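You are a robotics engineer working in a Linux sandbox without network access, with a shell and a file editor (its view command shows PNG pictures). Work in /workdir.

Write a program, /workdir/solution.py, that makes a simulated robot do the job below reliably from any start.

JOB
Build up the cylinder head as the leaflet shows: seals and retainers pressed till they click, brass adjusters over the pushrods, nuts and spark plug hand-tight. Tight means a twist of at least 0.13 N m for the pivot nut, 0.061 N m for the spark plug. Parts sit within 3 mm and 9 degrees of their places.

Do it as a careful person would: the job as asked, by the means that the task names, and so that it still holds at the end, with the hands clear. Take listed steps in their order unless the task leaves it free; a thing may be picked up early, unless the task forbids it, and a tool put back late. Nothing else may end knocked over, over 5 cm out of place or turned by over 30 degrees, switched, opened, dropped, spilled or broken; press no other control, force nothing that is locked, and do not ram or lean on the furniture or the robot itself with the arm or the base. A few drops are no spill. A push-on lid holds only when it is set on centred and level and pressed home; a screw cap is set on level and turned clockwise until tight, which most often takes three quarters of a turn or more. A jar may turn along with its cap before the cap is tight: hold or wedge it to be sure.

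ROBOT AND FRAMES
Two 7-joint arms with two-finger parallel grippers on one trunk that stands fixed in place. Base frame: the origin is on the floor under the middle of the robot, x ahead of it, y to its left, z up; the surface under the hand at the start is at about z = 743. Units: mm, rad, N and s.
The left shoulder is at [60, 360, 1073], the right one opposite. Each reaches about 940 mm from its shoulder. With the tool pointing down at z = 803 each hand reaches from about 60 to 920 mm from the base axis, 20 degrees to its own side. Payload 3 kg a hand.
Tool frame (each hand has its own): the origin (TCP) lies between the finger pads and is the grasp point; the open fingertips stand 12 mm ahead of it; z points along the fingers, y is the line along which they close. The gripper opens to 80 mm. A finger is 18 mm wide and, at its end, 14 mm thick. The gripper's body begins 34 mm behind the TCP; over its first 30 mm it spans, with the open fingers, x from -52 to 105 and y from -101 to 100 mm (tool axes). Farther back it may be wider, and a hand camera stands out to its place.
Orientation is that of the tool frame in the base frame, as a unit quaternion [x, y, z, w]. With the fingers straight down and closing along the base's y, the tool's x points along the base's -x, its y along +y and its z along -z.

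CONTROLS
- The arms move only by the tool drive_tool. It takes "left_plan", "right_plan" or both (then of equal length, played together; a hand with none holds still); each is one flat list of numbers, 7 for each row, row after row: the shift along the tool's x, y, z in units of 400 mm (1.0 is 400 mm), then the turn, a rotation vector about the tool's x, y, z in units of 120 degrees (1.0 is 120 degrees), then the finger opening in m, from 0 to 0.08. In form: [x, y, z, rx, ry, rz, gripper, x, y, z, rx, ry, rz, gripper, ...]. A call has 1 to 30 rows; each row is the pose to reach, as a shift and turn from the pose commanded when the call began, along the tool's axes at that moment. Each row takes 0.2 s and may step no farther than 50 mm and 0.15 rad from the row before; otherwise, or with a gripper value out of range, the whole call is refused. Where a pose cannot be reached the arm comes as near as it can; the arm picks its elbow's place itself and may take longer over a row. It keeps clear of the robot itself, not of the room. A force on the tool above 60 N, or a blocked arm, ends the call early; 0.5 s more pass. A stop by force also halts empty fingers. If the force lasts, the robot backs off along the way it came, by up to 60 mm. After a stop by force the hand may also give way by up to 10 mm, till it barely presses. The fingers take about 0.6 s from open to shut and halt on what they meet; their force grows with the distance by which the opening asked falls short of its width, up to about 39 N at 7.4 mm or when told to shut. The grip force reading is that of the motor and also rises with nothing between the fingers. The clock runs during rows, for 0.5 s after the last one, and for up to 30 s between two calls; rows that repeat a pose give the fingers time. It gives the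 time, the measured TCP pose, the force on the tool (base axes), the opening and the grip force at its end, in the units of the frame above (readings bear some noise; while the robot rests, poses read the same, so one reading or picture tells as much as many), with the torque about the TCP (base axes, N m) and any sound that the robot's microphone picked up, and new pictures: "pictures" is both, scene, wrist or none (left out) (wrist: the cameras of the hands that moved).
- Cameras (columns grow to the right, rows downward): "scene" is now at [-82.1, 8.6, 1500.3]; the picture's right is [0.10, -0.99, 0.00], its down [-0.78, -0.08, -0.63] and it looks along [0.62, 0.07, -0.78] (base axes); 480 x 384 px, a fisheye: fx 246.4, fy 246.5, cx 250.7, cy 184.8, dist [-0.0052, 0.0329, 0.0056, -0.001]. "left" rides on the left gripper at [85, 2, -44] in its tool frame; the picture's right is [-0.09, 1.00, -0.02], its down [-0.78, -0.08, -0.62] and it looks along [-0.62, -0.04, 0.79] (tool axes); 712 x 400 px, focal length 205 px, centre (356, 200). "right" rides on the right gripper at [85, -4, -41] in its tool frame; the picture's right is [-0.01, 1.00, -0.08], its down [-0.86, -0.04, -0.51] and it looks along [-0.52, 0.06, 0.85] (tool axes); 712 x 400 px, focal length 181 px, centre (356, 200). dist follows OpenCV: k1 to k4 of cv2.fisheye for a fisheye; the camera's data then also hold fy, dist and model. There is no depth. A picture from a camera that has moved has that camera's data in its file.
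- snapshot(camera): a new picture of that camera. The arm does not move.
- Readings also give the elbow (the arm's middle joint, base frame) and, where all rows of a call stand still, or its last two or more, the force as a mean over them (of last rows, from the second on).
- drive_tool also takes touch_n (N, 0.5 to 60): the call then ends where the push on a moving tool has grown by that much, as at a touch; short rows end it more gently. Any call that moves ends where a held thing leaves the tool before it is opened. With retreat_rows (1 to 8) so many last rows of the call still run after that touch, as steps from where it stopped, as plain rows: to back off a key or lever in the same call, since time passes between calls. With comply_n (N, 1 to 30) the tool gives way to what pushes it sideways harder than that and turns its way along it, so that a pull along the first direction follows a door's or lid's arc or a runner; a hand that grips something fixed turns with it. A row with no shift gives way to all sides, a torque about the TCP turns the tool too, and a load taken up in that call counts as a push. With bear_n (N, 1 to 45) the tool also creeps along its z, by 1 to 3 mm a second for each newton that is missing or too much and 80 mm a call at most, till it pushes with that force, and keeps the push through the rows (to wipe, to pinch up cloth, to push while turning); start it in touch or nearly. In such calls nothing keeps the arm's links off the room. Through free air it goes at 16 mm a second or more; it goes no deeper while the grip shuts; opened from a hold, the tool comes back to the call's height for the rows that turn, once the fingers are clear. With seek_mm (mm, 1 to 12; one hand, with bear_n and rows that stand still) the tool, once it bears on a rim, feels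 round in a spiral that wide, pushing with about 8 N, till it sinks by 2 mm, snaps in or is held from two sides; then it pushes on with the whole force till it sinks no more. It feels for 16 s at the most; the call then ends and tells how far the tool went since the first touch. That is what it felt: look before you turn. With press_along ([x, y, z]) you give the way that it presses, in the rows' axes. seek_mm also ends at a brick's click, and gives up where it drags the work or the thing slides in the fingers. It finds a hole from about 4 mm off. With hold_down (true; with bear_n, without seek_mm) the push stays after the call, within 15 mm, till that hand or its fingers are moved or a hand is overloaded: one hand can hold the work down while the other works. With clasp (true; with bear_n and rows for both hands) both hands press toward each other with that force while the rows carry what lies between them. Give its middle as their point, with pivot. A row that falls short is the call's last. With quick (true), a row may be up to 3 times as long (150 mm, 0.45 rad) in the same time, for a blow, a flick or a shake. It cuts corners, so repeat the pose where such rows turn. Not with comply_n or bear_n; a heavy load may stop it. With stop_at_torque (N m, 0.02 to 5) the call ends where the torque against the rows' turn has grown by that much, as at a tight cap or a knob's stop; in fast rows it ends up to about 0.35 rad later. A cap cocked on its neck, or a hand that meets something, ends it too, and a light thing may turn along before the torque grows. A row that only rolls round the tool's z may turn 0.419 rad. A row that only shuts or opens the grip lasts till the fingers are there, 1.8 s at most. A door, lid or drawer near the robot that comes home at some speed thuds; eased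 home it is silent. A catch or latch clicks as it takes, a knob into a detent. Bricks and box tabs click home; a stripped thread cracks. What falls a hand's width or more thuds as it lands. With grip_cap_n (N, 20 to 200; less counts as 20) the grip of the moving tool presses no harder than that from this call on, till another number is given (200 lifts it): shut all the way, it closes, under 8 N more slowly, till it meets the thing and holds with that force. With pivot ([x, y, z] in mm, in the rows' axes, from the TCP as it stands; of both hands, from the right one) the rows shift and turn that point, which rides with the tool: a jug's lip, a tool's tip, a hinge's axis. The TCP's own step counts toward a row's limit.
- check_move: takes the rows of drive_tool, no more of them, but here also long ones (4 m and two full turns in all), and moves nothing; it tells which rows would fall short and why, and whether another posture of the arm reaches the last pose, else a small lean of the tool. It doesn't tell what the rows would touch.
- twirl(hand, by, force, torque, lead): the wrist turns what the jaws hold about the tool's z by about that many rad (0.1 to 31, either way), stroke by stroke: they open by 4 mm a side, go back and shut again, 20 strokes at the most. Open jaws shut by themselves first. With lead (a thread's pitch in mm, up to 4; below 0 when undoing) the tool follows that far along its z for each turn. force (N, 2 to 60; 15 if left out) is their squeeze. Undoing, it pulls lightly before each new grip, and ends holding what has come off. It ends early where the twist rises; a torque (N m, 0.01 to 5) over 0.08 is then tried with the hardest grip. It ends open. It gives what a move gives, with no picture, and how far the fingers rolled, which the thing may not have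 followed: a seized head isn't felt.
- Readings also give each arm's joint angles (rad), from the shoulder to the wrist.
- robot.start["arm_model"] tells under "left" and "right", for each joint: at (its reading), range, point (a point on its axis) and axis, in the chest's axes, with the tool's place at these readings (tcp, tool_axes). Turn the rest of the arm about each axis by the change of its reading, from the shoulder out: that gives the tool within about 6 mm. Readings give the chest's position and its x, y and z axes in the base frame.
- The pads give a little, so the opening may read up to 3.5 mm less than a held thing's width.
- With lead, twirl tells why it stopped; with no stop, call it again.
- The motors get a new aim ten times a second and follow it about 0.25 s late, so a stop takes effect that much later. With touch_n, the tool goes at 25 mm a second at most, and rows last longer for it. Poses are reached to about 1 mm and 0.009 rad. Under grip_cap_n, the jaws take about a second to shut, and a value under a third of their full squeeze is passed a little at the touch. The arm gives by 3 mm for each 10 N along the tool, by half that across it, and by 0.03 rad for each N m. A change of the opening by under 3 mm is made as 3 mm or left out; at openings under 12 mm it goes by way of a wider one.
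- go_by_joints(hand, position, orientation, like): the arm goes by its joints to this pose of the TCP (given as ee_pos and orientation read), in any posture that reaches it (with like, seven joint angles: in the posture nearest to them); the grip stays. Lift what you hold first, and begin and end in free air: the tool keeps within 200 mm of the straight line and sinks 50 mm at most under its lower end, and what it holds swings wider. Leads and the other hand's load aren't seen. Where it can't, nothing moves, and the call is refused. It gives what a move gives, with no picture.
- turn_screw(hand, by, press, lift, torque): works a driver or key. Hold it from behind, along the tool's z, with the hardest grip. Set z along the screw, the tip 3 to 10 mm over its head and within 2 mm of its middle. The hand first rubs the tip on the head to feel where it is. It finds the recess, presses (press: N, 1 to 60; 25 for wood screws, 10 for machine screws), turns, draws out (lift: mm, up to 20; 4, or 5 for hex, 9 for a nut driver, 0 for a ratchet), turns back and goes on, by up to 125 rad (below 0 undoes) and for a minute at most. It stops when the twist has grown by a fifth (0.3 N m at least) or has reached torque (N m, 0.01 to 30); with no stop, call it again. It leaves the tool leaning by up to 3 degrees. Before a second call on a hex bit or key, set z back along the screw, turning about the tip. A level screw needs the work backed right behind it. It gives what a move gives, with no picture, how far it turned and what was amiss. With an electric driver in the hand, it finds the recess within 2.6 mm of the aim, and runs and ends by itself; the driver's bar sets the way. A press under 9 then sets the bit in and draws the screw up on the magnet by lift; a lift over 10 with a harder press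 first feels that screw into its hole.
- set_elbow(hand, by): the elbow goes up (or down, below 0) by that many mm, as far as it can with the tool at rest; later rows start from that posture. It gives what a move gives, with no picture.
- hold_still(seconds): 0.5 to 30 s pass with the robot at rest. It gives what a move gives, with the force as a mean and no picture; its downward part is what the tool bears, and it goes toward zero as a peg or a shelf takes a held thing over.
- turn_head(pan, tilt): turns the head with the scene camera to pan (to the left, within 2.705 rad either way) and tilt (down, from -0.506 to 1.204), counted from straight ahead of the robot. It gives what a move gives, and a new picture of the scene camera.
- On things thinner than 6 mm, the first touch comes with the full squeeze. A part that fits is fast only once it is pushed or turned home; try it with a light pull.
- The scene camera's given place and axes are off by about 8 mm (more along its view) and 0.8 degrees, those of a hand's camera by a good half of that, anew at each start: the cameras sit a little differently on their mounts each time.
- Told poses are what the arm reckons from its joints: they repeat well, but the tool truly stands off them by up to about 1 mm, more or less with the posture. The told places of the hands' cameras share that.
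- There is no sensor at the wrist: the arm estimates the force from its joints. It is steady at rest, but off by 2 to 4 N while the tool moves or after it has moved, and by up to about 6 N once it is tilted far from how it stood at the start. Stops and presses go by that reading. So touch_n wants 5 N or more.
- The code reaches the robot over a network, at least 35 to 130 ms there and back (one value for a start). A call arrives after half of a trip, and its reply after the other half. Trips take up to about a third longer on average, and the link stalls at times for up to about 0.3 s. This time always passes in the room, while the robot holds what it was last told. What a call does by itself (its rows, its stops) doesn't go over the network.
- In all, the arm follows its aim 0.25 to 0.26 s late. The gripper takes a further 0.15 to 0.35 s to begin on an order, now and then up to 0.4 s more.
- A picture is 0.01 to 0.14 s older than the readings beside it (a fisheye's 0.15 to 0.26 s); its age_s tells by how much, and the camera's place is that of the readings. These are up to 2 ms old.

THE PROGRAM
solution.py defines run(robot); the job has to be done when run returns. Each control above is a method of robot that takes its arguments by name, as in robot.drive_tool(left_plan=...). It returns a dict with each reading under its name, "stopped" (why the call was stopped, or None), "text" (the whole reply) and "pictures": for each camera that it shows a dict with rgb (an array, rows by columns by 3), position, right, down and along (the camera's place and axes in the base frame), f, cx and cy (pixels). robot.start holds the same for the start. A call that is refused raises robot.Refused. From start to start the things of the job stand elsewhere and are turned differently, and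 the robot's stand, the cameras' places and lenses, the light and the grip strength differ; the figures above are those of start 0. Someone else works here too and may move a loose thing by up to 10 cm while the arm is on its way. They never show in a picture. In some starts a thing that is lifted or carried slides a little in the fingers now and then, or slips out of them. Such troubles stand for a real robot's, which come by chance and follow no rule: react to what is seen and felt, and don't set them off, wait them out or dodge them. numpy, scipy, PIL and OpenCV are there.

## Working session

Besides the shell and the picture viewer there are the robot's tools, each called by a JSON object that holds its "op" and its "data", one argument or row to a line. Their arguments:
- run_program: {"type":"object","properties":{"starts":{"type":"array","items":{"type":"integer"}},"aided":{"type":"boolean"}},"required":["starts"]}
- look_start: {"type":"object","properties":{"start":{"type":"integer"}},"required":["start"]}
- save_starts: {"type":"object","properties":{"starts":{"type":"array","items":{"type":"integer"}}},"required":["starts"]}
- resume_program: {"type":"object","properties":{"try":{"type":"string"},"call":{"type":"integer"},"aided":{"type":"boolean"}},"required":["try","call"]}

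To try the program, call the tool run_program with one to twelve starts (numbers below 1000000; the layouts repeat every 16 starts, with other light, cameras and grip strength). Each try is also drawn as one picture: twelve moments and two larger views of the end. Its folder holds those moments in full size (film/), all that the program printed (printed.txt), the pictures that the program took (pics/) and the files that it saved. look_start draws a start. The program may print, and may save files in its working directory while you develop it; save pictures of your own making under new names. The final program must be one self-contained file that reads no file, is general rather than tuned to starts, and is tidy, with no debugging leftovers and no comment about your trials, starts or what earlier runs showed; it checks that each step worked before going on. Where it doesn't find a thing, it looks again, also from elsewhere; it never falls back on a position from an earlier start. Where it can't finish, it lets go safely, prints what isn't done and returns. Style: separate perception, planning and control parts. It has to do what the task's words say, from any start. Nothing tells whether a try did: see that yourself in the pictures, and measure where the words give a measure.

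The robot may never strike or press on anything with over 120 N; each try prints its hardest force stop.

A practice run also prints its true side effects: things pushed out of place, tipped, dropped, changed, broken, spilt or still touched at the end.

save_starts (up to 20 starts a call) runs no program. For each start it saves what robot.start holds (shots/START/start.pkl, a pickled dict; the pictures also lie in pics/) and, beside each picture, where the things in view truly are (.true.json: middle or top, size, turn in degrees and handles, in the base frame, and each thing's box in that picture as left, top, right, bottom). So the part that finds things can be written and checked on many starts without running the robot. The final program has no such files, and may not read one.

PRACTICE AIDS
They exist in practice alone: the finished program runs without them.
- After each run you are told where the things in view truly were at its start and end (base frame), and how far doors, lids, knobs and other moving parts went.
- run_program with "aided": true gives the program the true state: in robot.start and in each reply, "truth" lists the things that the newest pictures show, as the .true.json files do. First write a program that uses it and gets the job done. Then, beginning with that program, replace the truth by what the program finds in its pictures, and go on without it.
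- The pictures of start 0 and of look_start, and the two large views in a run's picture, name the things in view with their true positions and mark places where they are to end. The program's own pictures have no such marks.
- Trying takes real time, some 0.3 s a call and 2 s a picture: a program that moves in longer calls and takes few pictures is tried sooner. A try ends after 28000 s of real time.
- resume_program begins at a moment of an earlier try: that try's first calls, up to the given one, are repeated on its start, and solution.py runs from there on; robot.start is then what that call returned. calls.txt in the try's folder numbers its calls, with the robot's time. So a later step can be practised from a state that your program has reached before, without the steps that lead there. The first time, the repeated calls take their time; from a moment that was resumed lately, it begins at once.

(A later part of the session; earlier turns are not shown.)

```bash
cd /workdir; cat src/e_parts.py src/f_reach.py
```

```text
# ======================================================================================
# Perception: loose parts
# ======================================================================================

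# Mean and spread of (brightness, red over green, blue over green), as logarithms against the table's.
LOOKS = {
    "table": ((0, 0, 0), (0.09, 0.03, 0.03)),
    "shade": ((-0.35, 0, 0), (0.3, 0.04, 0.05)),
    "wood": ((-0.5, 0.32, -0.15), (0.35, 0.09, 0.1)),
    "metal": ((-0.12, 0.06, 0.06), (0.4, 0.05, 0.05)),
    "black": ((-0.9, 0.08, 0.09), (0.35, 0.06, 0.06)),
    "brass": ((-0.25, 0.28, -0.48), (0.45, 0.1, 0.22)),
    "green": ((-0.9, -0.38, -0.2), (0.4, 0.18, 0.11)),
    "dull green": ((-0.7, -0.16, -0.08), (0.35, 0.07, 0.06)),
    "blue": ((-0.75, -0.17, 0.43), (0.45, 0.11, 0.16)),
    "white": ((0.32, 0.1, 0.07), (0.22, 0.05, 0.05)),
}
ON_SIDE = turn(Y * np.pi / 2) @ turn(Z * np.pi / 2)


@dataclass(eq=False)
class Part:
    kind: str
    body: Body

    @property
    def middle(self):
        return self.body.place(middle_of(self.kind))


@cache
def shell_of(kind):
    return np.concatenate([solid.shell(5) for solid in SHAPES[kind]])


def middle_of(kind):
    return Z * shell_of(kind)[:, 2].max() / 2


def resting(kind, spot, axes, scale):
    """The part with these axes, resting on the level of spot with its middle above it."""
    offset = axes @ middle_of(kind) * [1, 1, 0] + Z * (shell_of(kind) @ axes[2]).min()
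    return Body(SHAPES[kind], Pose(spot - offset * scale, axes), scale)


class Colours:
    """Per pixel and paint, the evidence that a view shows that paint rather than bare ground."""

    def __init__(self, view, fixed, table):
        self.view, drawn = view, view.render(fixed, 2)
        self.on_table = view.free & (drawn == 0)
        self.on_wood = view.free & (drawn == PAINTS.index("wood"))
        self.on_wood &= cv2.dilate(np.uint8(drawn > PAINTS.index("wood")), None) == 0
        red, green, blue = cv2.split(view.light)
        look = np.dstack([(red + green + blue) / 3, red - green, blue - green])
        ground = self.on_table & (view.render([table]) > 0)
        look -= np.median(look[ground][::5], 0) if ground.any() else 0
        self.bare = self.on_table & (norm(look[..., 1:], axis=2) < 0.06)
        look[..., 0] -= smooth_fill(look[..., 0], self.bare)
        look[..., 1:] /= np.maximum(norm(look[..., 1:], axis=2, keepdims=True) / 0.52, 1)
        fits = {name: likelihood(look, *LOOKS[name]) for name in LOOKS}
        if self.on_wood.any():
            fits["wood"] += likelihood(look, np.median(look[self.on_wood], 0), (0.35, 0.06, 0.05))
        fits["metal"] += 0.25 * fits["shade"]  # it mirrors the table
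        fits["brass"] += 0.6 * (look[..., 0] > 0.1)  # glare
        fits["green"] += 0.5 * fits["dull green"]
        usual = fits["table"] + 0.25 * fits["shade"] + self.on_wood * fits["wood"] + 0.6
        self.evidence = np.dstack([np.clip(np.log((fits[p] + 0.15) / usual), -2, 2) for p in PAINTS]) / 2

    def known(self, on_board):
        return (self.on_table | self.on_wood) if on_board else self.on_table

    def match(self, body):
        """Summed evidence over the pixels that a body would cover, and their number."""
        drawn = self.view.render([body])
        rows, columns = np.nonzero((drawn > 0) & self.known(True))
        values = np.maximum(self.evidence[rows, columns, drawn[rows, columns]], -0.5)
        values = values[self.on_table[rows, columns] | (values > 0)]
        return np.array([values.sum(), len(values)])


def likelihood(look, mean, spread):
    off = (look - np.float32(mean)) / np.float32(spread)
    return np.exp(-0.5 * np.einsum("ijk,ijk->ij", off, off)) / np.float32(15.75 * np.prod(spread))


def smooth_fill(values, known):
    """A smooth surface through the known values."""
    small = cv2.resize(np.dstack([values * known, np.float32(known)]), None, fx=0.25, fy=0.25,
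                       interpolation=cv2.INTER_AREA)
    total, weight = cv2.split(cv2.GaussianBlur(small, (0, 0), 3) + 0.03 * cv2.GaussianBlur(small, (0, 0), 15))
    return cv2.resize(total / (weight + 1e-4), values.shape[::-1])


PLAN_STEP = 2.0


def plan_view(colours, spots, on_board):
    """The views' evidence, averaged over a level grid of points."""
    total, weights = 0.0, 0.02
    for c in colours:
        pixels, depth = c.view.project(spots), c.view.camera().local(spots)[..., 2]
        weight = sample(np.pad(np.float32(c.known(on_board))[1:-1, 1:-1], 1), pixels)
        weight *= np.float32((depth > 20) * (300 / np.maximum(depth, 200)) ** 3)
        total, weights = total + weight[..., None] * sample(c.evidence, pixels), weights + weight
    return total / weights[..., None]


def stencil(body):
    """The paints of a body near the origin as seen from above, and a band of ground round it."""
    reach = norm(body.hull[:, :2], axis=1).max() + 14
    ground = grid(span(reach, PLAN_STEP), span(reach, PLAN_STEP), -1.0)
    entries = body.entries(1e5 * Z, ground.reshape(-1, 3)) - 1e-8 * np.arange(len(body.solids))[:, None]
    paints = np.array([PAINTS.index(s.paint) for s in body.solids])[entries.argmin(0)]
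    paints = np.where(entries.min(0) < 1, paints, 0).reshape(ground.shape[:2])
    away = ndimage.distance_transform_edt(paints == 0) * PLAN_STEP
    return paints, (away > 7) & (away < 13)


def likely_places(plan, spots, frame, kind, axes, scale, count):
    """Bodies of a kind, resting with the given axes turned any way, that suit a plan view."""
    round_about = kind != "rocker" and axes[2, 2] > 0.9
    yaws = [0.0] if round_about else rad(np.arange(0, 360, 15))
    anything = np.maximum(plan[..., PAINTS.index("metal"):].max(2), 0)
    layers, scores = cv2.split(plan), []
    for yaw in yaws:
        paints, band = stencil(resting(kind, np.zeros(3), turn(Z * yaw) @ axes, scale))
        areas = {p: np.sqrt((paints == p).sum()) for p in np.unique(paints)[1:]}
        inside = sum(cv2.filter2D(layers[p], -1, np.float32(paints == p) / a) for p, a in areas.items())
        scores.append(inside / sum(areas.values()) - cv2.filter2D(anything, -1, np.float32(band) / band.sum()))
    best, turns = np.max(scores, 0), np.argmax(scores, 0)
    peaks = np.argwhere((best == ndimage.maximum_filter(best, 9)) & (best > 0.05))
    peaks = sorted(map(tuple, peaks), key=lambda i: -best[i])[:count]
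    return [resting(kind, spots[i], frame @ turn(Z * yaws[turns[i]]) @ axes, scale) for i in peaks]


def nearest_views(views, body, others, count):
    merit = [v.sees(body.hull, others).mean() ** 2 / max(v.camera().local(body.pose.p)[2], 50) for v in views]
    return [views[i] for i in np.argsort(merit)[::-1][:count] if merit[i] > 0.2 * max(merit)]


def pin_down(views, kind, guess, others, slack=5.5):
    """Edge support and exact place of a part that is known to about slack mm."""
    upright = guess.pose.R[2, 2] > 0.9
    turns = rad([-20, 0, 20]) if kind == "nut" and upright else [0.0]
    play = 0.16 if kind in ("nut", "rocker") or not upright else 0.0
    moves = lattice(span(slack, 0.7), span(slack, 0.7), (0,), span(play, 0.04))
    _, body = best_scored(search_edges(views, adjusted(guess, np.array([0, 0, 0, a])), moves, others) for a in turns)
    return refit(views, body, (1.5, 1.5, 0.4, play / 2 + 1e-4), (2, 1.5), others)


def overlaps(kind, body, others):
    points = body.place(shell_of(kind))
    return any(other.distance(points).min() < -2.5 for other in others)


def rated(colours, kind, guess, others):
    """How convincing a guess is after its edges have been fitted, and the fitted part."""
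    near = nearest_views([c.view for c in colours], guess, others, 5)
    if not near or overlaps(kind, replace(guess, scale=0.6 * guess.scale), others):
        return 0.0, None
    results = []
    for flip in (0, np.pi) if kind == "rocker" and guess.pose.R[2, 2] > 0.9 else (0,):
        support, body = pin_down(near, kind, replace(guess, pose=guess.pose.turned(Z * flip)), others)
        total, area = sum(c.match(body) for c in colours if c.view in near)
        merit = min(support - 0.2, 0.35) * min(total / (area + 5), 0.8) * (support > 0.3)
        results.append((merit * (not overlaps(kind, body, others)), Part(kind, body)))
    return best_scored(results)


def find_table(colours, head):
    """The table top round the head, as far as the views show it."""
    frame = Pose(head.place([0, 0, -DECK_HEIGHT]), head.pose.R)
    ground = grid(span(420, 6), span(660, 6), 0)
    bare = plan_view(colours, frame.apply(ground), False)[..., 0] > -0.45
    labels, _ = ndimage.label(ndimage.binary_opening(bare, iterations=3))
    main = labels == np.argmax(np.append(np.bincount(labels.ravel())[1:], 0)) + 1
    if main.sum() < 500:
        return None
    rim = cv2.approxPolyDP(cv2.convexHull(np.float32(ground[main][:, :2])), 5, True)
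    return Body([Prism(rim[:, 0], -1, 0)], frame)


class Finder:
    """Finds parts that rest on the table or on the head's board, in a set of views."""

    CONVINCING = 0.025

    def __init__(self, colours, bench, middle, reach):
        self.colours, self.bench, self.plans = colours, bench, {}
        head = bench.head
        ground = grid(span(reach[0], PLAN_STEP), span(reach[1], PLAN_STEP), 0) @ head.pose.R.T
        self.surfaces = {False: ground + [*middle[:2], bench.level]}
        if (abs(head.local(middle)[:2]) < np.add(reach, (75, 130))).all():
            board = grid(span(86, PLAN_STEP), span(128, PLAN_STEP), 0) @ head.pose.R.T
            self.surfaces[True] = board + head.place([0, -16, BOARD_TOP])

    def guesses(self, kind, axes):
        head = self.bench.head
        rise = 4 * round((resting(kind, np.zeros(3), axes, 1.0).place(middle_of(kind))[2] + 1) / 4)
        for on_board, spots in self.surfaces.items():
            if (on_board, rise) not in self.plans:
                self.plans[on_board, rise] = plan_view(self.colours, spots + Z * rise, on_board)
            plan = self.plans[on_board, rise]
            for guess in likely_places(plan, spots, head.pose.R, kind, axes, head.scale, 3 if on_board else 12):
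                if self.bench.overhang(guess.place(middle_of(kind)), on_board) < 8:
                    yield guess

    def find(self, kind, count, taken, rests):
        """Up to count parts of a kind that are not among those already taken."""
        others = self.bench.fixed + [part.body for part in taken]
        results = [rated(self.colours, kind, g, others) for axes in rests for g in self.guesses(kind, axes)]
        found = []
        self.log=[(round(m,3),p.middle.round()) for m,p in sorted(results, key=lambda result: -result[0])[:count+1] if m>0]
        for merit, part in sorted(results, key=lambda result: -result[0]):
            if merit > self.CONVINCING and all(norm(part.middle - p.middle) > 12 for p in found):
                found.append(part)
        return found[:count]


def find_standing_rods(views, bench, middle, reach):
    """Pushrods that stand upright near middle, the clearest first."""
    scale, axes = bench.head.scale, bench.rack.pose.R
    stem = Body([Round(3, 36, 86, edges="s")], Pose([*middle[:2], bench.level + 4]), scale)
    moves = lattice(span(reach[0], 0.8), span(reach[1], 0.8), axes=axes)
    traces = [Trace(view, stem, 8, [bench.head]) for view in views]
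    scores = sum(t.scores(stem, moves) for t in traces) / (sum(len(t.points) for t in traces) + 10)
    rods = []
    for _ in range(4):
        move = moves[scores.argmax()]
        guess = replace(adjusted(stem, move), solids=SHAPES["pushrod"])
        support, body = refit(nearest_views(views, guess, bench.fixed, 6), guess, (1, 1, 2), (2, 1.5), bench.fixed)
        rods.append((round(float(scores.max()),2),round(support,2),Part("pushrod", body).middle.round(1)))
        scores[norm(moves - move, axis=1) < 12] = -1
    return rods


@dataclass
class Bench:
    """What is known of the work place."""

    head: Body
    rack: Body
    leaflet: Body
    table: Body = None
    loose: list = field(default_factory=list)
    fitted: list = field(default_factory=list)

    @property
    def fixed(self):
        return [self.head, self.rack, self.leaflet]

    @property
    def level(self):
        return self.head.place([0, 0, -DECK_HEIGHT])[2]

    def overhang(self, point, on_board=False):
        """How far a point lies outside the rim of the board or the table."""
        base = self.head if on_board else self.table
        return base.solids[0].side_distance(base.local(point)[None, :2])[0]

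    def obstacles(self, but=None):
        return self.fixed + [part.body for part in self.loose + self.fitted if part is not but]

    def colours(self, views):
        near = Body([box(-200, 260, -400, 400, -1, 0)], self.head.pose.at_height(self.level))
        known = self.fixed + [part.body for part in self.fitted]
        return [Colours(view, known, self.table or near) for view in views]


# ======================================================================================
# Planning: stances and reach
# ======================================================================================

SIDE = {"left": 1, "right": -1}
SHOULDER = {hand: np.array([60.0, 360.0 * side, 1073.0]) for hand, side in SIDE.items()}
WRIST_BACK, WRIST_OFFSET, FULL_STRETCH = 207.0, 88.0, 708.0
YAW_MIDDLE, YAW_PLAY = rad(45), rad(155)


def attitude(yaw, tilt):
    return turn(Z * yaw) @ turn(Y * tilt) @ DOWN


@dataclass(frozen=True)
class Stance:
    """A pose of a hand whose fingers close along a level line.

    At yaw 0 the camera is on the robot's side; a positive tilt raises the camera.
    """

    p: np.ndarray
    yaw: float
    tilt: float = 0.0

    @cached_property
    def pose(self):
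        return Pose(self.p, attitude(self.yaw, self.tilt))

    def moved(self, by):
        return replace(self, p=self.p + by)

    def at_height(self, z):
        return self.moved(Z * (z - self.p[2]))

    def toward(self, other, share):
        return Stance(self.p + share * (other.p - self.p),
                      self.yaw + share * (other.yaw - self.yaw),
                      self.tilt + share * (other.tilt - self.tilt))

    def angle_to(self, other):
        return np.hypot(other.yaw - self.yaw, other.tilt - self.tilt)


def easy_yaw(hand, p):
    """The yaw at which the wrist's last joint is in the middle of its range."""
    return heading(p - SHOULDER[hand]) - SIDE[hand] * YAW_MIDDLE


def stance_for(hand, p, yaw, tilt=0.0):
    """The stance with its yaw counted so that the wrist gets there within its range."""
    middle = easy_yaw(hand, p)
    return Stance(np.asarray(p, float), middle + wrap(yaw - middle), tilt)


def stance_of(hand, pose):
    yaw = heading(pose.R[:, 1]) - np.pi / 2
    along = turn(-Z * yaw) @ pose.R[:, 2]
    return stance_for(hand, pose.p, yaw, np.arctan2(-along[0], -along[2]))


def wrist_of(hand, pose):
    along = pose.R[:, 2]
    flange = pose.p - WRIST_BACK * along
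    inward = SHOULDER[hand] - flange
    return flange + WRIST_OFFSET * unit(inward - along * (inward @ along))


def stretch(hand, stance):
    return norm(wrist_of(hand, stance.pose) - SHOULDER[hand])


def in_reach(hand, stance):
    twist = abs(stance.yaw - easy_yaw(hand, stance.p))
    return twist < YAW_PLAY and 205 < stretch(hand, stance) < FULL_STRETCH


def brought_in_reach(hand, stance):
    outward = unit((stance.p - SHOULDER[hand]) * [1, 1, 0])
    while stretch(hand, stance) > FULL_STRETCH - 25:
        stance = stance.moved(-10 * outward)
    while stretch(hand, stance) < 240:
        stance = stance.moved(10 * outward)
    return stance


def rest_stance(hand):
    return Stance(np.array([330.0, 540.0 * SIDE[hand], 1110.0]), 0.0)


def survey_stances(hand, head):
    """Stances from which a hand sees its side of the table, and the head from several sides."""
    side, table = SIDE[hand], head.place([0, 0, -DECK_HEIGHT])
    looks = [(-190, 300, 240, 0), (50, 330, 310, 0), (40, 120, 310, -90),
             (-100, 90, 240, -45), (-180, 40, 240, 0), (-90, -70, 240, 35)]
    return [brought_in_reach(hand, stance_for(hand, table + head.pose.R @ [x, side * y, z],
                                              heading(head.pose.R[:, 0]) + side * rad(yaw)))
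            for x, y, z, yaw in looks]
```

```bash
cd /workdir; cat src/g_plan.py src/h_arm.py; cat dev/lib.py dev/t9.py dev/e8.py dev/mk.sh dev/par.sh
```

```text
# ======================================================================================
# Planning: room, grasps and routes
# ======================================================================================


@dataclass(frozen=True)
class Fitting:
    """How a kind of part is held and where it goes; heights are of its underside, in the head frame."""

    width: float  # between the fingers
    tips: float  # height of the fingertips on the upright part
    spots: tuple
    mouth: float  # where it first meets its stem or bore
    seated: float  # where it ends when it has been set in and pressed
    final: float
    steepest: float = 13.0  # tilt of the hand, in degrees, with which it may be set in


def both_sides(x):
    return tuple((x, y) for y in SIDES)


# In the leaflet's order.
FITTINGS = {
    "seal": Fitting(12.8, 3.0, both_sides(VALVE_X), VALVE_TOP, 3.1, 3.1),
    "spring": Fitting(20.8, 12.0, both_sides(VALVE_X), VALVE_TOP, -0.3, -0.3),
    "retainer": Fitting(22.0, 0.7, both_sides(VALVE_X), VALVE_TOP, 26.4, 26.4),
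    "pushrod": Fitting(6.0, 72.0, both_sides(PUSHROD_X), GUIDE_TOP, -50.5, -50.5, 56.0),
    "rocker": Fitting(16.0, 1.5, both_sides(0.0), STUD_TOP, 36.9, 36.9),
    "nut": Fitting(14.0, 3.0, both_sides(0.0), STUD_TOP, 53.6, 48.0),
    "plug": Fitting(13.0, 45.0, ((0.0, PLUG_Y),), BOSS_TOP, -5.8, -13.4, 56.0),
}
LOOK_RISE, HOVER, RELEASE = 50.0, 4.0, 8.0


@dataclass(frozen=True)
class Grasp:
    hand: str
    stance: Stance
    opening: float
    held: Part  # in the tool frame


def carried(held, pose):
    return Part(held.kind, replace(held.body, pose=pose @ held.body.pose))


def upright_tilt(held):
    """The hand's tilt at which the part in it stands upright."""
    axis = held.body.pose.R[:, 2]
    return np.arctan2(axis[0], -axis[2])


def holding_at(hand, held, origin, yaw, tilt):
    """The stance that brings the held part's origin to a point."""
    return stance_for(hand, origin - attitude(yaw, tilt) @ held.body.pose.p, yaw, tilt)


def release_opening(held):
    return max(FITTINGS[held.kind].width * held.body.scale + RELEASE, 16.0)


@cache
def finger_points(opening):
    return np.concatenate([solid.shell(4.5) for solid in fingers(opening)])


class Room:
    """Tells how much room a hand, its load and its forearm have."""

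    ENOUGH = 15.0

    def __init__(self, hand, camera, bench):
        self.hand, self.camera, self.bench = hand, camera, bench
        case = camera.apply(CAMERA_CASE.shell(6))
        stalk = np.linspace((35, 0, -92), case.mean(0), 12)
        palm, wrist = (np.concatenate([s.shell(step) for s in solids]) for solids, step in ((PALM, 6), (WRIST, 14)))
        self.pieces = [(palm, 2.5), (case, 3.5), (stalk, 12.0), (wrist, 8.0)]

    def clearance(self, stance, opening, obstacles, held=None):
        pose = stance.pose
        pieces = self.pieces + [(finger_points(round(opening)), 1.2)]
        pieces += [(held.body.place(shell_of(held.kind)), 0.0)] if held else []
        pieces = [(pose.apply(points), margin) for points, margin in pieces]
        over_table = min(points[:, 2].min() - margin for points, margin in pieces[:4]) - self.bench.level
        pieces.append((np.linspace(wrist_of(self.hand, pose), SHOULDER[self.hand], 24), 75.0))
        points = np.concatenate([points for points, _ in pieces])
        margins = np.concatenate([np.full(len(points), margin) for points, margin in pieces])
        return min(3 * over_table, *(body.gap(points, margins, self.ENOUGH) for body in obstacles))

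    def can_descend(self, stance, rise, opening, obstacles, spare):
        column = [stance.moved(Z * rise * share) for share in (0, 0.4, 1)]
        return (all(in_reach(self.hand, s) for s in column)
                and all(self.clearance(s, opening, obstacles) >= spare for s in column))

    def route(self, a, b, opening, held=None):
        """Stances that lead from a up, across and down to b; None if there is no way."""
        obstacles = self.bench.obstacles()
        back = -self.bench.head.pose.R[:, 0]
        lowest = max(a.p[2], b.p[2])
        for spare, rise, pull in itertools.product((14, 3), range(0, 330, 25), (0, 120)):
            ends = [s.at_height(lowest + rise) for s in (a, b)]
            ends = [s if in_reach(self.hand, s) else brought_in_reach(self.hand, s) for s in ends]
            way = [ends[0], *([ends[0].toward(ends[1], 0.5).moved(back * pull)] if pull else []), ends[1]]
            across, upward = steps_along(way), steps_along([a, way[0]]) + steps_along([b, way[-1]])
            if (all(in_reach(self.hand, s) for s in across)
                    and all(self.clearance(s, opening, obstacles, held) >= spare for s in across)
                    and all(self.clearance(s, opening, obstacles, held) >= 0 for s in upward)):
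                return [*way, b]
        return None


def steps_along(way, length=18.0, angle=0.15):
    """Stances along a way, without its first."""
    return [a.toward(b, share) for a, b in zip(way, way[1:])
            for share in shares(max(norm(b.p - a.p) / length, a.angle_to(b) / angle), 1.0)[1:]]


def strain(hand, stance):
    """A cost for stances near the limits of the arm."""
    twist, length = abs(stance.yaw - easy_yaw(hand, stance.p)), stretch(hand, stance)
    return (max(twist - 2.2, 0) + max(length - 660, 0) / 40 + max(260 - length, 0) / 60
            + (0 if in_reach(hand, stance) else np.inf))


def ways_to_grip(part):
    """(cost, TCP, yaw, tilt) of the ways in which fingers can close on a resting part."""
    body, fitting = part.body, FITTINGS[part.kind]
    axis, facing = body.pose.R[:, 2], heading(body.pose.R[:, 0])
    if abs(axis[2]) < 0.5:
        centre = body.place(Z * {"plug": 47.0, "pushrod": 70.0}.get(part.kind, middle_of(part.kind)[2]))
        yaws, tilts, asides = heading(axis) + rad([0, 180]), (0, -12, 12, -24, 24, 36, 45), (0,)
        tips = body.hull[:, 2].min() + 1.2
    else:
        centre, tips = body.place(Z * fitting.tips), body.place(Z * fitting.tips)[2]
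        yaws = facing + rad(np.arange(0, 360, {"rocker": 180, "nut": 60}.get(part.kind, 10)))
        tilts = (0, -6, 6, -12, 12, -18, 18, -24, 24, 32, 40)
        asides = {"rocker": (0, -8, 8, -16, 16), "pushrod": (0,)}.get(part.kind, (0, -4, 4))
    for yaw, degrees, aside in itertools.product(yaws, tilts, asides):
        tilt = rad(degrees)
        tcp = centre + turn(Z * yaw) @ X * aside
        tcp[2] = tips + FINGER_TIP * np.cos(tilt) + 8 * abs(np.sin(tilt))
        tcp += turn(Z * yaw) @ X * 6 * np.sin(tilt) * (abs(axis[2]) > 0.5)
        yield abs(degrees) / 10 + abs(aside) / 4, tcp, yaw, tilt


class Planner:
    def __init__(self, bench, cameras):
        self.bench = bench
        self.rooms = {hand: Room(hand, camera, bench) for hand, camera in cameras.items()}

    def grasps(self, part, active, hands=HANDS):
        """Feasible grasps of a loose part: roomy and easy ones, and those of the active hand, first."""
        obstacles, facing = self.bench.obstacles(but=part), heading(self.bench.head.pose.R[:, 0])
        options = []
        for (cost, tcp, yaw, tilt), hand in itertools.product(ways_to_grip(part), hands):
            stance = stance_for(hand, tcp, yaw, tilt)
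            cost += strain(hand, stance) + 0.15 * abs(stance.yaw - facing) + 0.3 * (hand != active)
            if np.isfinite(cost):
                options += [(cost + extra, hand, stance, play, spare)
                            for extra, play, spare in ((0, 18, 5.0), (1.5, 9, 0.0))]
        for _, hand, stance, play, spare in sorted(options, key=lambda option: option[0]):
            room, opening = self.rooms[hand], FITTINGS[part.kind].width * part.body.scale + play
            if room.can_descend(stance, LOOK_RISE, opening, obstacles, spare):
                eye = stance.pose.apply(room.camera.p) + Z * LOOK_RISE
                top = part.body.hull[[part.body.hull[:, 2].argmax()]]
                if not any(body.hides(eye, (top + part.middle) / 2).any() for body in self.bench.fixed):
                    yield Grasp(hand, stance, opening, carried(part, stance.pose.inverse()))

    def seatings(self, hand, held, spot, but=None):
        """Stances in which the hand holds a part seated at a spot of the head."""
        head, fitting, tilt = self.bench.head, FITTINGS[held.kind], upright_tilt(held)
        facing = heading(head.pose.R[:, 0])
        if held.kind == "rocker":
            yaws = [facing - heading(attitude(0, tilt) @ held.body.pose.R[:, 0])]
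        else:
            yaws = facing + rad(np.arange(0, 360, 15))
        stances = [holding_at(hand, held, head.place([*spot, fitting.seated]), yaw, tilt) for yaw in yaws]
        options = [(strain(hand, s) + 0.5 * abs(s.yaw - facing) + extra, s, spare)
                   for s in stances for extra, spare in ((0, 2.0), (1, 0.0))]
        rise = (fitting.mouth - fitting.seated) * head.scale + HOVER
        for _, stance, spare in sorted(options, key=lambda option: option[0]):
            if self.rooms[hand].can_descend(stance, rise, release_opening(held), self.bench.obstacles(but), spare):
                yield stance

    def direct_ways(self, part, spot, active):
        """Pairs of a grasp and a seating with which a part goes straight to its place."""
        hopeless = set()
        for grasp in self.grasps(part, active):
            tilt = round(np.degrees(upright_tilt(grasp.held)))
            key = grasp.hand, tilt, part.kind == "rocker" and grasp.held.body.pose.R[0, 0] > 0
            if abs(tilt) <= FITTINGS[part.kind].steepest and key not in hopeless:
                seatings = list(itertools.islice(self.seatings(grasp.hand, grasp.held, spot, part), 3))
                yield from ((grasp, seating) for seating in seatings)
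                if not seatings:
                    hopeless.add(key)


# ======================================================================================
# Control: one arm
# ======================================================================================


class Setback(Exception):
    """A step went wrong in a way that a fresh look and another try may mend."""


def eased_rows(a, b, stride):
    """Stances from a to b, no more than stride apart, that start and end gently."""
    needed = max(norm(b.p - a.p) / stride, a.angle_to(b) / 0.135)
    if needed < 1e-3:
        return []
    for count in itertools.count(1):
        steps = np.minimum(np.minimum(np.arange(count) + 1, count - np.arange(count)), 3) / 3
        steps = np.maximum(steps, min(1, 6 / stride))
        if steps.sum() >= needed:
            return [a.toward(b, share) for share in np.cumsum(steps) / steps.sum()]


class Arm:
    """Drives a hand through stances and keeps track of the pose last commanded."""

    def __init__(self, robot, hand):
        self.robot, self.hand = robot, hand
        self.reply = robot.start
        self.asked = self.opening
        self.fix = np.zeros(6)
        self.mounts = []
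        self.accept_pose()

    def reading(self, name):
        return self.reply[f"{self.hand}_{name}"]

    @property
    def pose(self):
        axes = Rotation.from_quat(self.reading("orientation")).as_matrix()
        return Pose(self.reading("ee_pos"), axes)

    @property
    def opening(self):
        return min(float(self.reading("opening")), 80.0)

    @property
    def heard(self):
        return str(self.reply.get("heard") or "")

    def accept_pose(self):
        """Take the measured pose for the commanded one, after a call that moved by itself."""
        self.aim = self.pose
        self.stance = stance_of(self.hand, self.aim)

    def plan_for(self, stances):
        numbers = []
        for stance in stances:
            step = self.aim.inverse() @ stance.pose
            numbers += [*(step.p / 400), *(turn_vector(step.R) / rad(120)), self.asked / 1000]
        return {f"{self.hand}_plan": [float(n) for n in numbers]}

    def rows_along(self, way, stride):
        return [row for a, b in zip((self.stance, *way), way) for row in eased_rows(a, b, stride)]

    def drive(self, rows, opening=None, picture=False, **options):
        """Play rows; gives why they were stopped, or None."""
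        self.asked = self.asked if opening is None else opening
        while rows:
            batch, rows = rows[:30], rows[30:]
            pictures = "wrist" if picture and not rows else "none"
            self.reply = self.robot.drive_tool(**self.plan_for(batch), pictures=pictures, **options)
            if self.reply["stopped"] or "bear_n" in options:
                self.accept_pose()
                return self.reply["stopped"]
            self.stance = batch[-1]
            self.aim = self.stance.pose
            drift = norm(self.pose.p - self.aim.p)
            self.aim = self.aim.toward(self.pose, 1.0 if drift > 1.6 else 0.3)
        return None

    def go(self, *way, stride=45, opening=None, picture=False):
        """Move through free air."""
        rows = self.rows_along(way, stride)
        stopped = self.drive(rows + [way[-1]] * (picture or not rows), opening, picture)
        if stopped:
            raise Setback(f"a move was {stopped}")

    def view(self):
        """The hand camera's picture of the present moment."""
        if self.hand not in (self.reply.get("pictures") or {}):
            self.reply = {**self.reply, **self.robot.snapshot(camera=self.hand)}
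        picture = self.reply["pictures"][self.hand]
        self.mounts.append(self.pose.inverse() @ told_camera(picture))
        mount = Pose(np.mean([m.p for m in self.mounts], 0),
                     Rotation.from_matrix([m.R for m in self.mounts]).mean().as_matrix())
        return View(self.hand, picture, mount, self.fix, self.opening)

    def look(self, *way, **how):
        self.go(*way, picture=True, **how)
        return self.view()


import glob,pickle,json,os,sys,time
for _f in sorted(glob.glob('/workdir/src/*.py')): exec(compile(open(_f).read(),_f,'exec'))
from util import load,montage,truth
np.set_printoptions(suppress=True,linewidth=170,precision=3)
def overlay(view,bodies,zoom=4,others=(),pad=12,size=None):
    T=[Trace(view,b,2,others) for b in bodies]
    px=np.concatenate([t.pixels for t in T])
    if not len(px): px=view.project(bodies[0].pose.p[None])
    lo=np.clip(px.min(0)-pad,0,view.size-10).astype(int);hi=np.clip(px.max(0)+pad,lo+8,view.size).astype(int)
    if size: zoom=size/max(hi-lo)
    im=cv2.resize(view.rgb[lo[1]:hi[1],lo[0]:hi[0]],None,fx=zoom,fy=zoom,interpolation=cv2.INTER_CUBIC)
    for t in T:
        m,w=t.match(np.zeros(len(t.pixels)),0.6)
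        for p,ww in zip(t.pixels,w):
            q=((p-lo+.5)*zoom-.5)
            cv2.circle(im,(int(q[0]*16),int(q[1]*16)),14,(0,255,255) if ww>.4 else (255,0,0),-1,cv2.LINE_AA,4)
    return np.ascontiguousarray(im[::-1,::-1])
def mkview(r,h,fix,mount=None):
    tool=Pose(r[h+'_ee_pos'],Rotation.from_quat(r[h+'_orientation']).as_matrix())
    if mount is None: mount=tool.inverse()@told_camera(r['pictures'][h])
    return View(h,r['pictures'][h],mount,fix,r[h+'_opening'])
def meanmount(rs,h):
    ms=[Pose(r[h+'_ee_pos'],Rotation.from_quat(r[h+'_orientation']).as_matrix()).inverse()@told_camera(r['pictures'][h]) for r in rs]
    return Pose(np.mean([m.p for m in ms],0),Rotation.from_matrix([m.R for m in ms]).mean().as_matrix())
def surveys():
    return {int(f.split('_start')[1].split('/')[0]):f for f in sorted(glob.glob('/workdir/runs/*/survey.pkl'))}
def load_survey(s):
    st,log,p,R,sc=load(surveys()[s]); fx={h:np.zeros(6) for h in HANDS}
    log=[(h,st) for h in HANDS]+log
    M={h:meanmount([r for k,r in log if k==h],h) for h in HANDS}
    return [mkview(r,h,fx[h],M[h]) for h,r in log],Body(HEAD,Pose(p,R),sc)
KIND={'pivot nut':'nut','pushrod':'pushrod','rocker arm':'rocker','spark plug':'plug','spring retainer':'retainer','stem seal':'seal','valve spring':'spring','leaflet':'leaflet'}
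def truth_all(s):
    out=[]
    for k in (s%16,s%16+16,s%16+32):
        for t in truth(k):
            if not any(o['name']==t['name'] and norm(np.subtract(o['centre'],t['centre']))<12 for o in out): out.append(t)
    for t in out: t['kind']=KIND[t['name']]
    return out
def load_cal(s):
    V,_=load_survey(s); p,R,sc,fx=load(f'/tmp/cal{s}.pkl')
    for v,f in zip(V,fx): v.fix[:]=f
    return V,Body(HEAD,Pose(p,R),sc)
def load_scene(s):
    V,h=load_cal(s); r,l=[Body(S,Pose(p,R),sc) for S,(p,R,sc) in zip((RACK,LEAFLET),load(f'/tmp/fix{s}.pkl'))]
    return V,h,r,l
EXTRA={4:[('stem seal',[754,-51,747],61)]}
def true_bodies(s,h):
    out=[];tz=h.place([0,0,-DECK_HEIGHT])[2]; T=truth_all(s); z0=np.median([t['foot_top_z'][0] for t in T])
    T+=[dict(kind=KIND[n],centre=c,yaw=y,foot_top_z=[z0,0]) for n,c,y in EXTRA.get(s%16,[])]
    for t in T:
        k=t['kind'];c=np.array(t['centre'],float);R=turn(Z*rad(t['yaw']+90)); up=t['foot_top_z'][0]-z0; c[2]=tz+(up if up>2.5 else 0)
        if k=='leaflet': continue
        if k=='plug': R=turn(Z*rad(t['yaw']))@turn(Y*np.pi/2)@turn(Z*np.pi/2); c=c+Z*10.3*h.scale-R[:,2]*35*h.scale
        out.append((k,Body(SHAPES[k],Pose(c,R),h.scale)))
    return out
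from lib import *
def load_bench(s):
    V,h,r,l=load_scene(s); b=Bench(h,r,l); C=b.colours(V); b.table=find_table(C,h); F=Finder(C,b,h.pose.p,(300,520))
    for k in ('plug','rocker','spring','retainer','seal','nut'): b.loose+=F.find(k,1 if k=='plug' else 2,b.loose,[ON_SIDE if k=='plug' else np.eye(3)])
    b.loose+=[Part(k,q) for k,q in true_bodies(s,h) if k=='pushrod']
    return b,Planner(b,{v.hand:v.tool.inverse()@v.camera() for v in V[:2]})
if __name__=='__main__':
  for s in map(int,sys.argv[1:]):
    b,P=load_bench(s); act='right'; out=[]; f=heading(b.head.pose.R[:,0]); print(s,len(b.loose),end=': ')
    for k,F in FITTINGS.items():
        for spot,p in zip(F.spots,[p for p in b.loose if p.kind==k]):
            t=time.time(); w=next(P.direct_ways(p,spot,act),None)
            if w: g,st=w; act=g.hand; o='%s %s%.0f/%.0f>%.0f'%(k[:3],act[0].upper(),np.degrees(g.stance.yaw-f),np.degrees(g.stance.tilt),np.degrees(st.yaw-f))+('*' if g.opening<F.width*b.head.scale+10 else '')
            else:
                g=next(P.grasps(p,act),None); o='[%s %s %s]'%(k[:3],b.head.local(p.middle)[:2].round(),'NONE' if g is None else 'relay %s%.0f/%.0f'%(g.hand[0].upper(),np.degrees(g.stance.yaw-f),np.degrees(g.stance.tilt)))
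            dt=time.time()-t; out.append(o+(' (%.0fs)'%dt if dt>1.5 else ''))
            b.loose.remove(p); b.fitted.append(Part(k,Body(SHAPES[k],Pose(b.head.place([*spot,F.final]),b.head.pose.R),b.head.scale)))
    print(', '.join(out))
import pickle,time
def run(robot):
    t0=time.time()
    arms={h:Arm(robot,h) for h in HANDS}
    log=[]
    views=[a.view() for a in arms.values()]
    head=find_head(views)
    print('head',head.pose.p.round(),head.scale, time.strftime('%H:%M:%S'))
    def park(a): a.go(a.stance.at_height(1080),rest_stance(a.hand))
    park(arms['right'])
    for h in HANDS:
        a=arms[h]
        for i,st in enumerate(survey_stances(h,head)):
            a.look(*([a.stance.at_height(1070),st.at_height(1070)] if i==0 else []),st); log.append((h,a.reply))
        if h=='left': park(a)
    pickle.dump((robot.start,log,head.pose.p,head.pose.R,head.scale),open('survey.pkl','wb'))
    print(time.strftime('%H:%M:%S'))
#!/bin/bash
cd /workdir; cat src/*.py > solution.py; for f in "$@"; do cat dev/$f.py >> solution.py; done; python3 -m py_compile solution.py; rm -rf __pycache__
#!/bin/bash
# par.sh script args... : split args over two processes
export OMP_NUM_THREADS=1 OPENBLAS_NUM_THREADS=1; cd /workdir/dev; f=$1; shift; n=$(( ($#+1)/2 ))
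python3 $f "${@:1:$n}" > /tmp/o1 2>&1 & python3 $f "${@:$((n+1))}" > /tmp/o2 2>&1; wait; cat /tmp/o1 /tmp/o2
```

```bash
cd /workdir; cat dev/xrig.py dev/e6.py dev/e7.py dev/util.py; ls /tmp/*.pkl | head -50; ls runs
```

```text
import pickle
np.set_printoptions(suppress=True,linewidth=170,precision=2)
class XRig:
    def __init__(s,robot,h,fix,mount):
        s.robot=robot;s.h=h;s.last=robot.start;s.op=80;s.fix=np.array(fix);s.mount=mount;s.n=0
    def pose(s): return Pose(s.last[s.h+'_ee_pos'],Rotation.from_quat(s.last[s.h+'_orientation']).as_matrix())
    def flat(s,poses):
        b=s.pose().inverse();f=[]
        for p in poses:
            d=b@p; f+=[*(d.p/400),*(turn_vector(d.R)/rad(120)),s.op/1000]
        return [float(x) for x in f]
    def raw(s,rows,tag='',pic=False,op=None,**kw):
        if op is not None: s.op=op
        R=s.pose().R
        f=[float(x) for r in rows for x in [*(R.T@np.array(r[:3],float)/400),0,0,(r[3] if len(r)>3 else 0)/rad(120),s.op/1000]]
        s.last=s.robot.drive_tool(**{s.h+'_plan':f},pictures='wrist' if pic else 'none',**kw); return s.show(tag)
    def go(s,*way,op=None,pic=False,step=40,tag='',hold=0,**kw):
        if op is not None: s.op=op
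        a=s.pose();rows=[]
        for b in way:
            n=max(1,int(np.ceil(max(norm(b.p-a.p)/step,norm(turn_vector(b.R@a.R.T))/.13))))
            rows+=[a.toward(b,(i+1)/n) for i in range(n)];a=b
        rows+=[a]*hold
        while rows:
            part,rows=rows[:20],rows[20:]
            s.last=s.robot.drive_tool(**{s.h+'_plan':s.flat(part)},pictures='wrist' if pic and not rows else 'none',**kw)
            if s.last['stopped']: break
        return s.show(tag)
    def settle(s,goal,tol=0.25,n=5):
        for i in range(n):
            e=goal.p-s.pose().p
            if norm(e[:2])<tol and abs(e[2])<2*tol: break
            s.raw([e*0.8]*2,tag=None)
        print('  settled',i,goal.p-s.pose().p)
    def snap(s,tag=''):
        r=s.robot.snapshot(camera=s.h); s.last={**s.last,**r}; return s.show(tag)
    def show(s,tag=''):
        r=s.last;h=s.h
        extra={k:str(v)[:60 if k=='stopped' else 300] for k,v in r.items() if not k.startswith(('stopped in','taken','left_','right_','chest','head','right joints','left joints')) and k not in('text','pictures','truth','t','arm_model') and v is not None}
        if tag is not None and (tag or extra): print(tag,'t',r['t'],r[h+'_ee_pos'],'F',r[h+'_ft_force'],'Tz',r[h+'_torque'][2],'op',r[h+'_opening'],r[h+'_gripper_force'],extra or '')
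        if h in (r.get('pictures') or {}):
            pickle.dump(r,open(f'{s.n:02d}_{tag}.pkl','wb'));s.n+=1
            return View(h,r['pictures'][h],s.mount,s.fix,r[h+'_opening'])
def fitpart(views,kind,p,R,scale,prior=(3,3,.3,.1),others=()):
    def body(v): return Body(SHAPES[kind],Pose(np.array(p)+v[:3],turn(Z*v[3])@R),scale)
    f=fit_edges(lambda v:[(w,body(v),None,others) for w in views],prior,(4,2,1.5))
    print('  fit',kind,body(f.values).pose.p,f.values[3],f.sigma,np.round(f.support,2)); return body(f.values)
def fithead(views,head):
    def body(v): return Body(HEAD,head.pose.shifted(v),head.scale)
    f=fit_edges(lambda v:[(w,body(v),None,()) for w in views],(1,1,1),(2,1.5))
    print('  head',f.values,f.sigma,np.round(f.support,2)); return body(f.values)
HEAD1=Body(HEAD,Pose([496.69,25.62,820.95],turn(Z*rad(2.497))),1.032); TZ=735.7
def rig1(robot):
    g=XRig(robot,'right',[0.557,-2.948,3.791,2.401e-3,4.107e-3,1.169e-3],Pose([93.209,-5.196,-51.656],turn([-0.4877,-0.4612,1.4931])))
    g.op=80 if robot.start['right_gripper_force']<5 and robot.start['right_opening']>79 else robot.start['right_opening'] if robot.start['right_gripper_force']<5 else 0
    return g
def yawed(a): return turn(Z*rad(a))@DOWN
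def pick(g,kind,xy,tip,yaw=0,pyaw=0,cap=200,z0=TZ,op=35):
    R=yawed(yaw); top=z0+SHAPES[kind][0].z1
    g.go(g.pose().at_height(max(940,g.pose().p[2])),Pose([*xy,940],R),op=op)
    v1=g.go(Pose([*xy,top+45],R).shifted(-R[:,0]*25),pic=True,tag='look',hold=1)
    b=fitpart([v1],kind,[*xy,z0],turn(Z*rad(pyaw)),1.032,others=[HEAD1])
    goal=Pose([*b.pose.p[:2],z0+tip+12],R)
    g.go(goal.at_height(top+20),goal,step=15); g.settle(goal)
    v2=g.snap('at')
    b=fitpart([v1,v2],kind,b.pose.p,b.pose.R,1.032,(1,1,1,.05))
    v3=g.raw([[0,0,0]]*2,op=0,tag='shut',pic=True,grip_cap_n=cap)
    b=fitpart([v3],kind,b.pose.p,b.pose.R,1.032,(1,1,.01,.05))
    print('  in hand',v3.tool.local(b.pose.p))
    v4=g.go(g.pose().shifted(Z*(40 if kind!='pushrod' else 60)),pic=True,tag='lift',hold=1)
    q=v4.tool@v3.tool.inverse()@b.pose
    b=fitpart([v4],kind,q.p,q.R,1.032,(1,1,.01,.05))
    rel=v4.tool.inverse()@b.pose; print('  in hand',rel.p)
    return rel
def over(g,rel,spot,gap=4,yaw=2.5):
    R=yawed(yaw); P=HEAD1.place(spot)
    goal=Pose(P+Z*gap-R@rel.p,R); zc=max(940,900+rel.p[2])
    g.go(g.pose().at_height(zc),goal.at_height(zc)); v=g.go(goal,step=20,pic=True,tag='over',hold=1)
    P=fithead([v],HEAD1).place(spot)
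    goal=Pose(P+Z*gap-v.tool.R@rel.p,R); g.settle(goal); print('  goal',goal.p,'tilt',turn_vector(g.pose().R@R.T)*1000); return goal
def tr(g,name): print('  TRUTH',[(t['centre'],t['yaw'],t['tilt'],t['foot_top_z']) for t in g.last['truth'] if name in t['name']])
def run(robot):
    g=rig1(robot)
    for tq in (0.3,0.45,0.8):
        g.last=robot.twirl(hand='right',by=1.5,force=25,torque=tq,lead=1.0); g.show('twirl %g'%tq)
        g.snap('look'); tr(g,'nut')
    def lying(a): return turn(Z*rad(a))@turn(Y*rad(90))@turn(Z*rad(90))
    R=yawed(3)
    g.go(g.pose().at_height(950),Pose([640,-350,950],R),op=45)
    v=g.go(Pose([660,-350,820],R),pic=True,tag='look',hold=1)
    b=fitpart([v],'plug',[659,-348,746.4],lying(183),1.032)
    goal=Pose(b.place([0,0,42]),R).at_height(TZ+15)
    g.go(goal.shifted(Z*30),goal,step=15); g.raw([[0,0,0]]*2,op=0,tag='shut',pic=True)
    put=Pose([420,-330,TZ+14],yawed(180))
    g.go(goal.at_height(860),put.at_height(860),put.shifted(Z*8)); g.go(put,step=3,touch_n=6,tag='put')
    g.raw([[0,0,0]]*2,op=40); g.go(put.at_height(830)); R=turn(Y*rad(45))@DOWN
    g.go(Pose([420,-330,830],yawed(90)))
    v=g.go(Pose([420,-330,830],DOWN),Pose([420,-330,790],R),pic=True,tag='l2',hold=1); tr(g,'plug')
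    b=fitpart([v],'plug',[420-43,-330,746.4],lying(0),1.032)
    R=turn(Z*heading(b.pose.R[:,2]))@R
    goal=Pose(b.place([0,0,47]),R).at_height(TZ+16)
    g.go(goal,step=10,touch_n=8,tag='down'); g.settle(goal)
    v=g.raw([[0,0,0]]*2,op=0,tag='grip',pic=True)
    b=fitpart([v],'plug',b.pose.p,b.pose.R,1.032,(1,1,.2,.03)); rel=v.tool.inverse()@b.pose
    g.go(goal.at_height(900))
    R=turn(Z*rad(60))@turn(Y*rad(-45))@DOWN
    P=HEAD1.place([0,PLUG_Y,BOSS_TOP]); goal=Pose(P+4*Z-R@rel.p,R)
    g.go(Pose([420,-330,940],R),goal.at_height(940)); v=g.go(goal,step=20,pic=True,tag='over',hold=1); tr(g,'plug')
    P=fithead([v],HEAD1).place([0,PLUG_Y,BOSS_TOP]); goal=Pose(P+4*Z-v.tool.R@rel.p,R); g.settle(goal)
    g.go(goal.shifted(-Z*20),step=2,touch_n=6,tag='in',pic=True); tr(g,'plug')
    g.raw([[0,0,0]]*2,op=30,tag='open'); g.go(g.pose().shifted(Z*60),pic=True,tag='out'); tr(g,'plug')
    g.go(Pose(P+Z*110,yawed(60)))
    g.go(Pose(P+Z*57,yawed(60)),step=15,pic=True,tag='re'); g.settle(Pose(P+Z*57,yawed(60))); tr(g,'plug')
    for by,tq in ((6.28,0.1),(31,0.1),(2,0.2),(2,0.3),(2,0.6)):
        g.last=robot.twirl(hand='right',by=by,force=25,torque=tq,lead=1.25); g.show('twirl %g'%tq)
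        g.snap('tw'); tr(g,'plug')
def run(robot):
    g=rig1(robot)
    for by,tq in ((15,0.07),(1.5,0.1),(1.5,0.14),(1.5,0.2),(1.5,0.3)):
        g.last=robot.twirl(hand='right',by=by,force=25,torque=tq,lead=1.29); g.show('twirl %g'%tq)
        g.snap(None); tr(g,'plug')
    g.go(g.pose().at_height(960),op=80)
    try:
        g.last=robot.go_by_joints(hand='right',position=[430,-250,1000],orientation=[0,1,0,0]); g.show('joints')
    except robot.Refused as e: print(e)
    cmd=Pose([430,-250,1000],DOWN); rng=np.random.default_rng(0)
    def mv(goal,step=45,hold=0):
        nonlocal cmd
        n=max(1,int(np.ceil(max(norm(goal.p-cmd.p)/step,norm(turn_vector(goal.R@cmd.R.T))/.14))));f=[]
        for i in range(n+hold):
            d=cmd.inverse()@cmd.toward(goal,min(1,(i+1)/n)); f+=[*(d.p/400),*(turn_vector(d.R)/rad(120)),.08]
        g.last=robot.drive_tool(right_plan=[float(x) for x in f]); cmd=goal
        return np.r_[g.pose().p-cmd.p,turn_vector(g.pose().R@cmd.R.T)*1000]
    for i in range(8):
        a=mv(Pose([rng.uniform(400,620),rng.uniform(-400,-150),990],yawed(rng.uniform(-30,60))))
        b=mv(cmd.shifted(-40*Z),20); c=mv(cmd.shifted(-6*Z),2); d=mv(cmd,hold=8)
        print(a[:3],b[:3],c[:3],d.round(1))
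    L=XRig(robot,'left',[0]*6,None); L.op=40
    L.go(Pose([400,130,1040],DOWN))
    R=turn(Z*rad(90))@turn(Y*rad(-55))@DOWN
    for z in(1080,1150): g.go(Pose([400,-10,z],R),pic=True,tag='hand',hold=1)
    L.go(Pose([400,130,1040],yawed(-90)));L.go(Pose([400,80,1040],yawed(-90)))
    g.go(Pose([400,-10,1120],R),pic=True,tag='hand',hold=1)
    L.go(Pose([400,160,1040],yawed(-90)),Pose([400,160,1040],yawed(0)),Pose([400,160,1040],yawed(75)))
    g.go(Pose([400,-10,1120],R),pic=True,tag='hand',hold=1)
import pickle,cv2,numpy as np,json,glob
from scipy.spatial.transform import Rotation as Rot
def camR(p): return np.stack([p['right'],p['down'],p['along']],1)
def ray(p,u,v):
    d=camR(p)@np.array([(u-p['cx'])/p['f'],(v-p['cy'])/p['f'],1]); return np.array(p['position']),d/np.linalg.norm(d)
def tri(rays):
    A=np.zeros((3,3));b=np.zeros(3)
    for o,d in rays:
        M=np.eye(3)-np.outer(d,d);A+=M;b+=M@o
    return np.linalg.solve(A,b)
def load(f): return pickle.load(open(f,'rb'))
def montage(ims,n,fn):
    h=max(i.shape[0] for i in ims);w=max(i.shape[1] for i in ims)
    W=np.zeros((h*((len(ims)+n-1)//n),w*n,3),'u1')
    for k,i in enumerate(ims): W[k//n*h:k//n*h+i.shape[0],k%n*w:k%n*w+i.shape[1]]=i
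    cv2.imwrite(fn,W[:,:,::-1])
def truth(s):
    seen={}
    for c in ['scene','left','right']:
        for t in json.load(open(f'/workdir/shots/{s}/pics/000_{c}.true.json'))['things']: seen[(t['name'],tuple(t['centre']))]=t
    return [seen[k] for k in sorted(seen)]
/tmp/cal0.pkl
/tmp/cal10.pkl
/tmp/cal11.pkl
/tmp/cal12.pkl
/tmp/cal13.pkl
/tmp/cal14.pkl
/tmp/cal18.pkl
/tmp/cal3.pkl
/tmp/cal33.pkl
/tmp/cal38.pkl
/tmp/cal4.pkl
/tmp/cal5.pkl
/tmp/cal7.pkl
/tmp/cal8.pkl
/tmp/cal9.pkl
/tmp/det0.pkl
/tmp/det10.pkl
/tmp/det11.pkl
/tmp/det12.pkl
/tmp/det13.pkl
/tmp/det14.pkl
/tmp/det18.pkl
/tmp/det3.pkl
/tmp/det33.pkl
/tmp/det38.pkl
/tmp/det4.pkl
/tmp/det5.pkl
/tmp/det7.pkl
/tmp/det8.pkl
/tmp/det9.pkl
/tmp/fix0.pkl
/tmp/fix10.pkl
/tmp/fix11.pkl
/tmp/fix12.pkl
/tmp/fix13.pkl
/tmp/fix14.pkl
/tmp/fix18.pkl
/tmp/fix3.pkl
/tmp/fix33.pkl
/tmp/fix38.pkl
/tmp/fix4.pkl
/tmp/fix5.pkl
/tmp/fix7.pkl
/tmp/fix8.pkl
/tmp/fix9.pkl
002_start0
003_start1
004_start1
005_start1
006_start1
007_start1
008_start1
011_start13
011_start4
011_start6
011_start9
012_start0
012_start10
012_start11
012_start12
012_start14
012_start18
012_start3
012_start33
012_start38
012_start5
012_start7
012_start8
```

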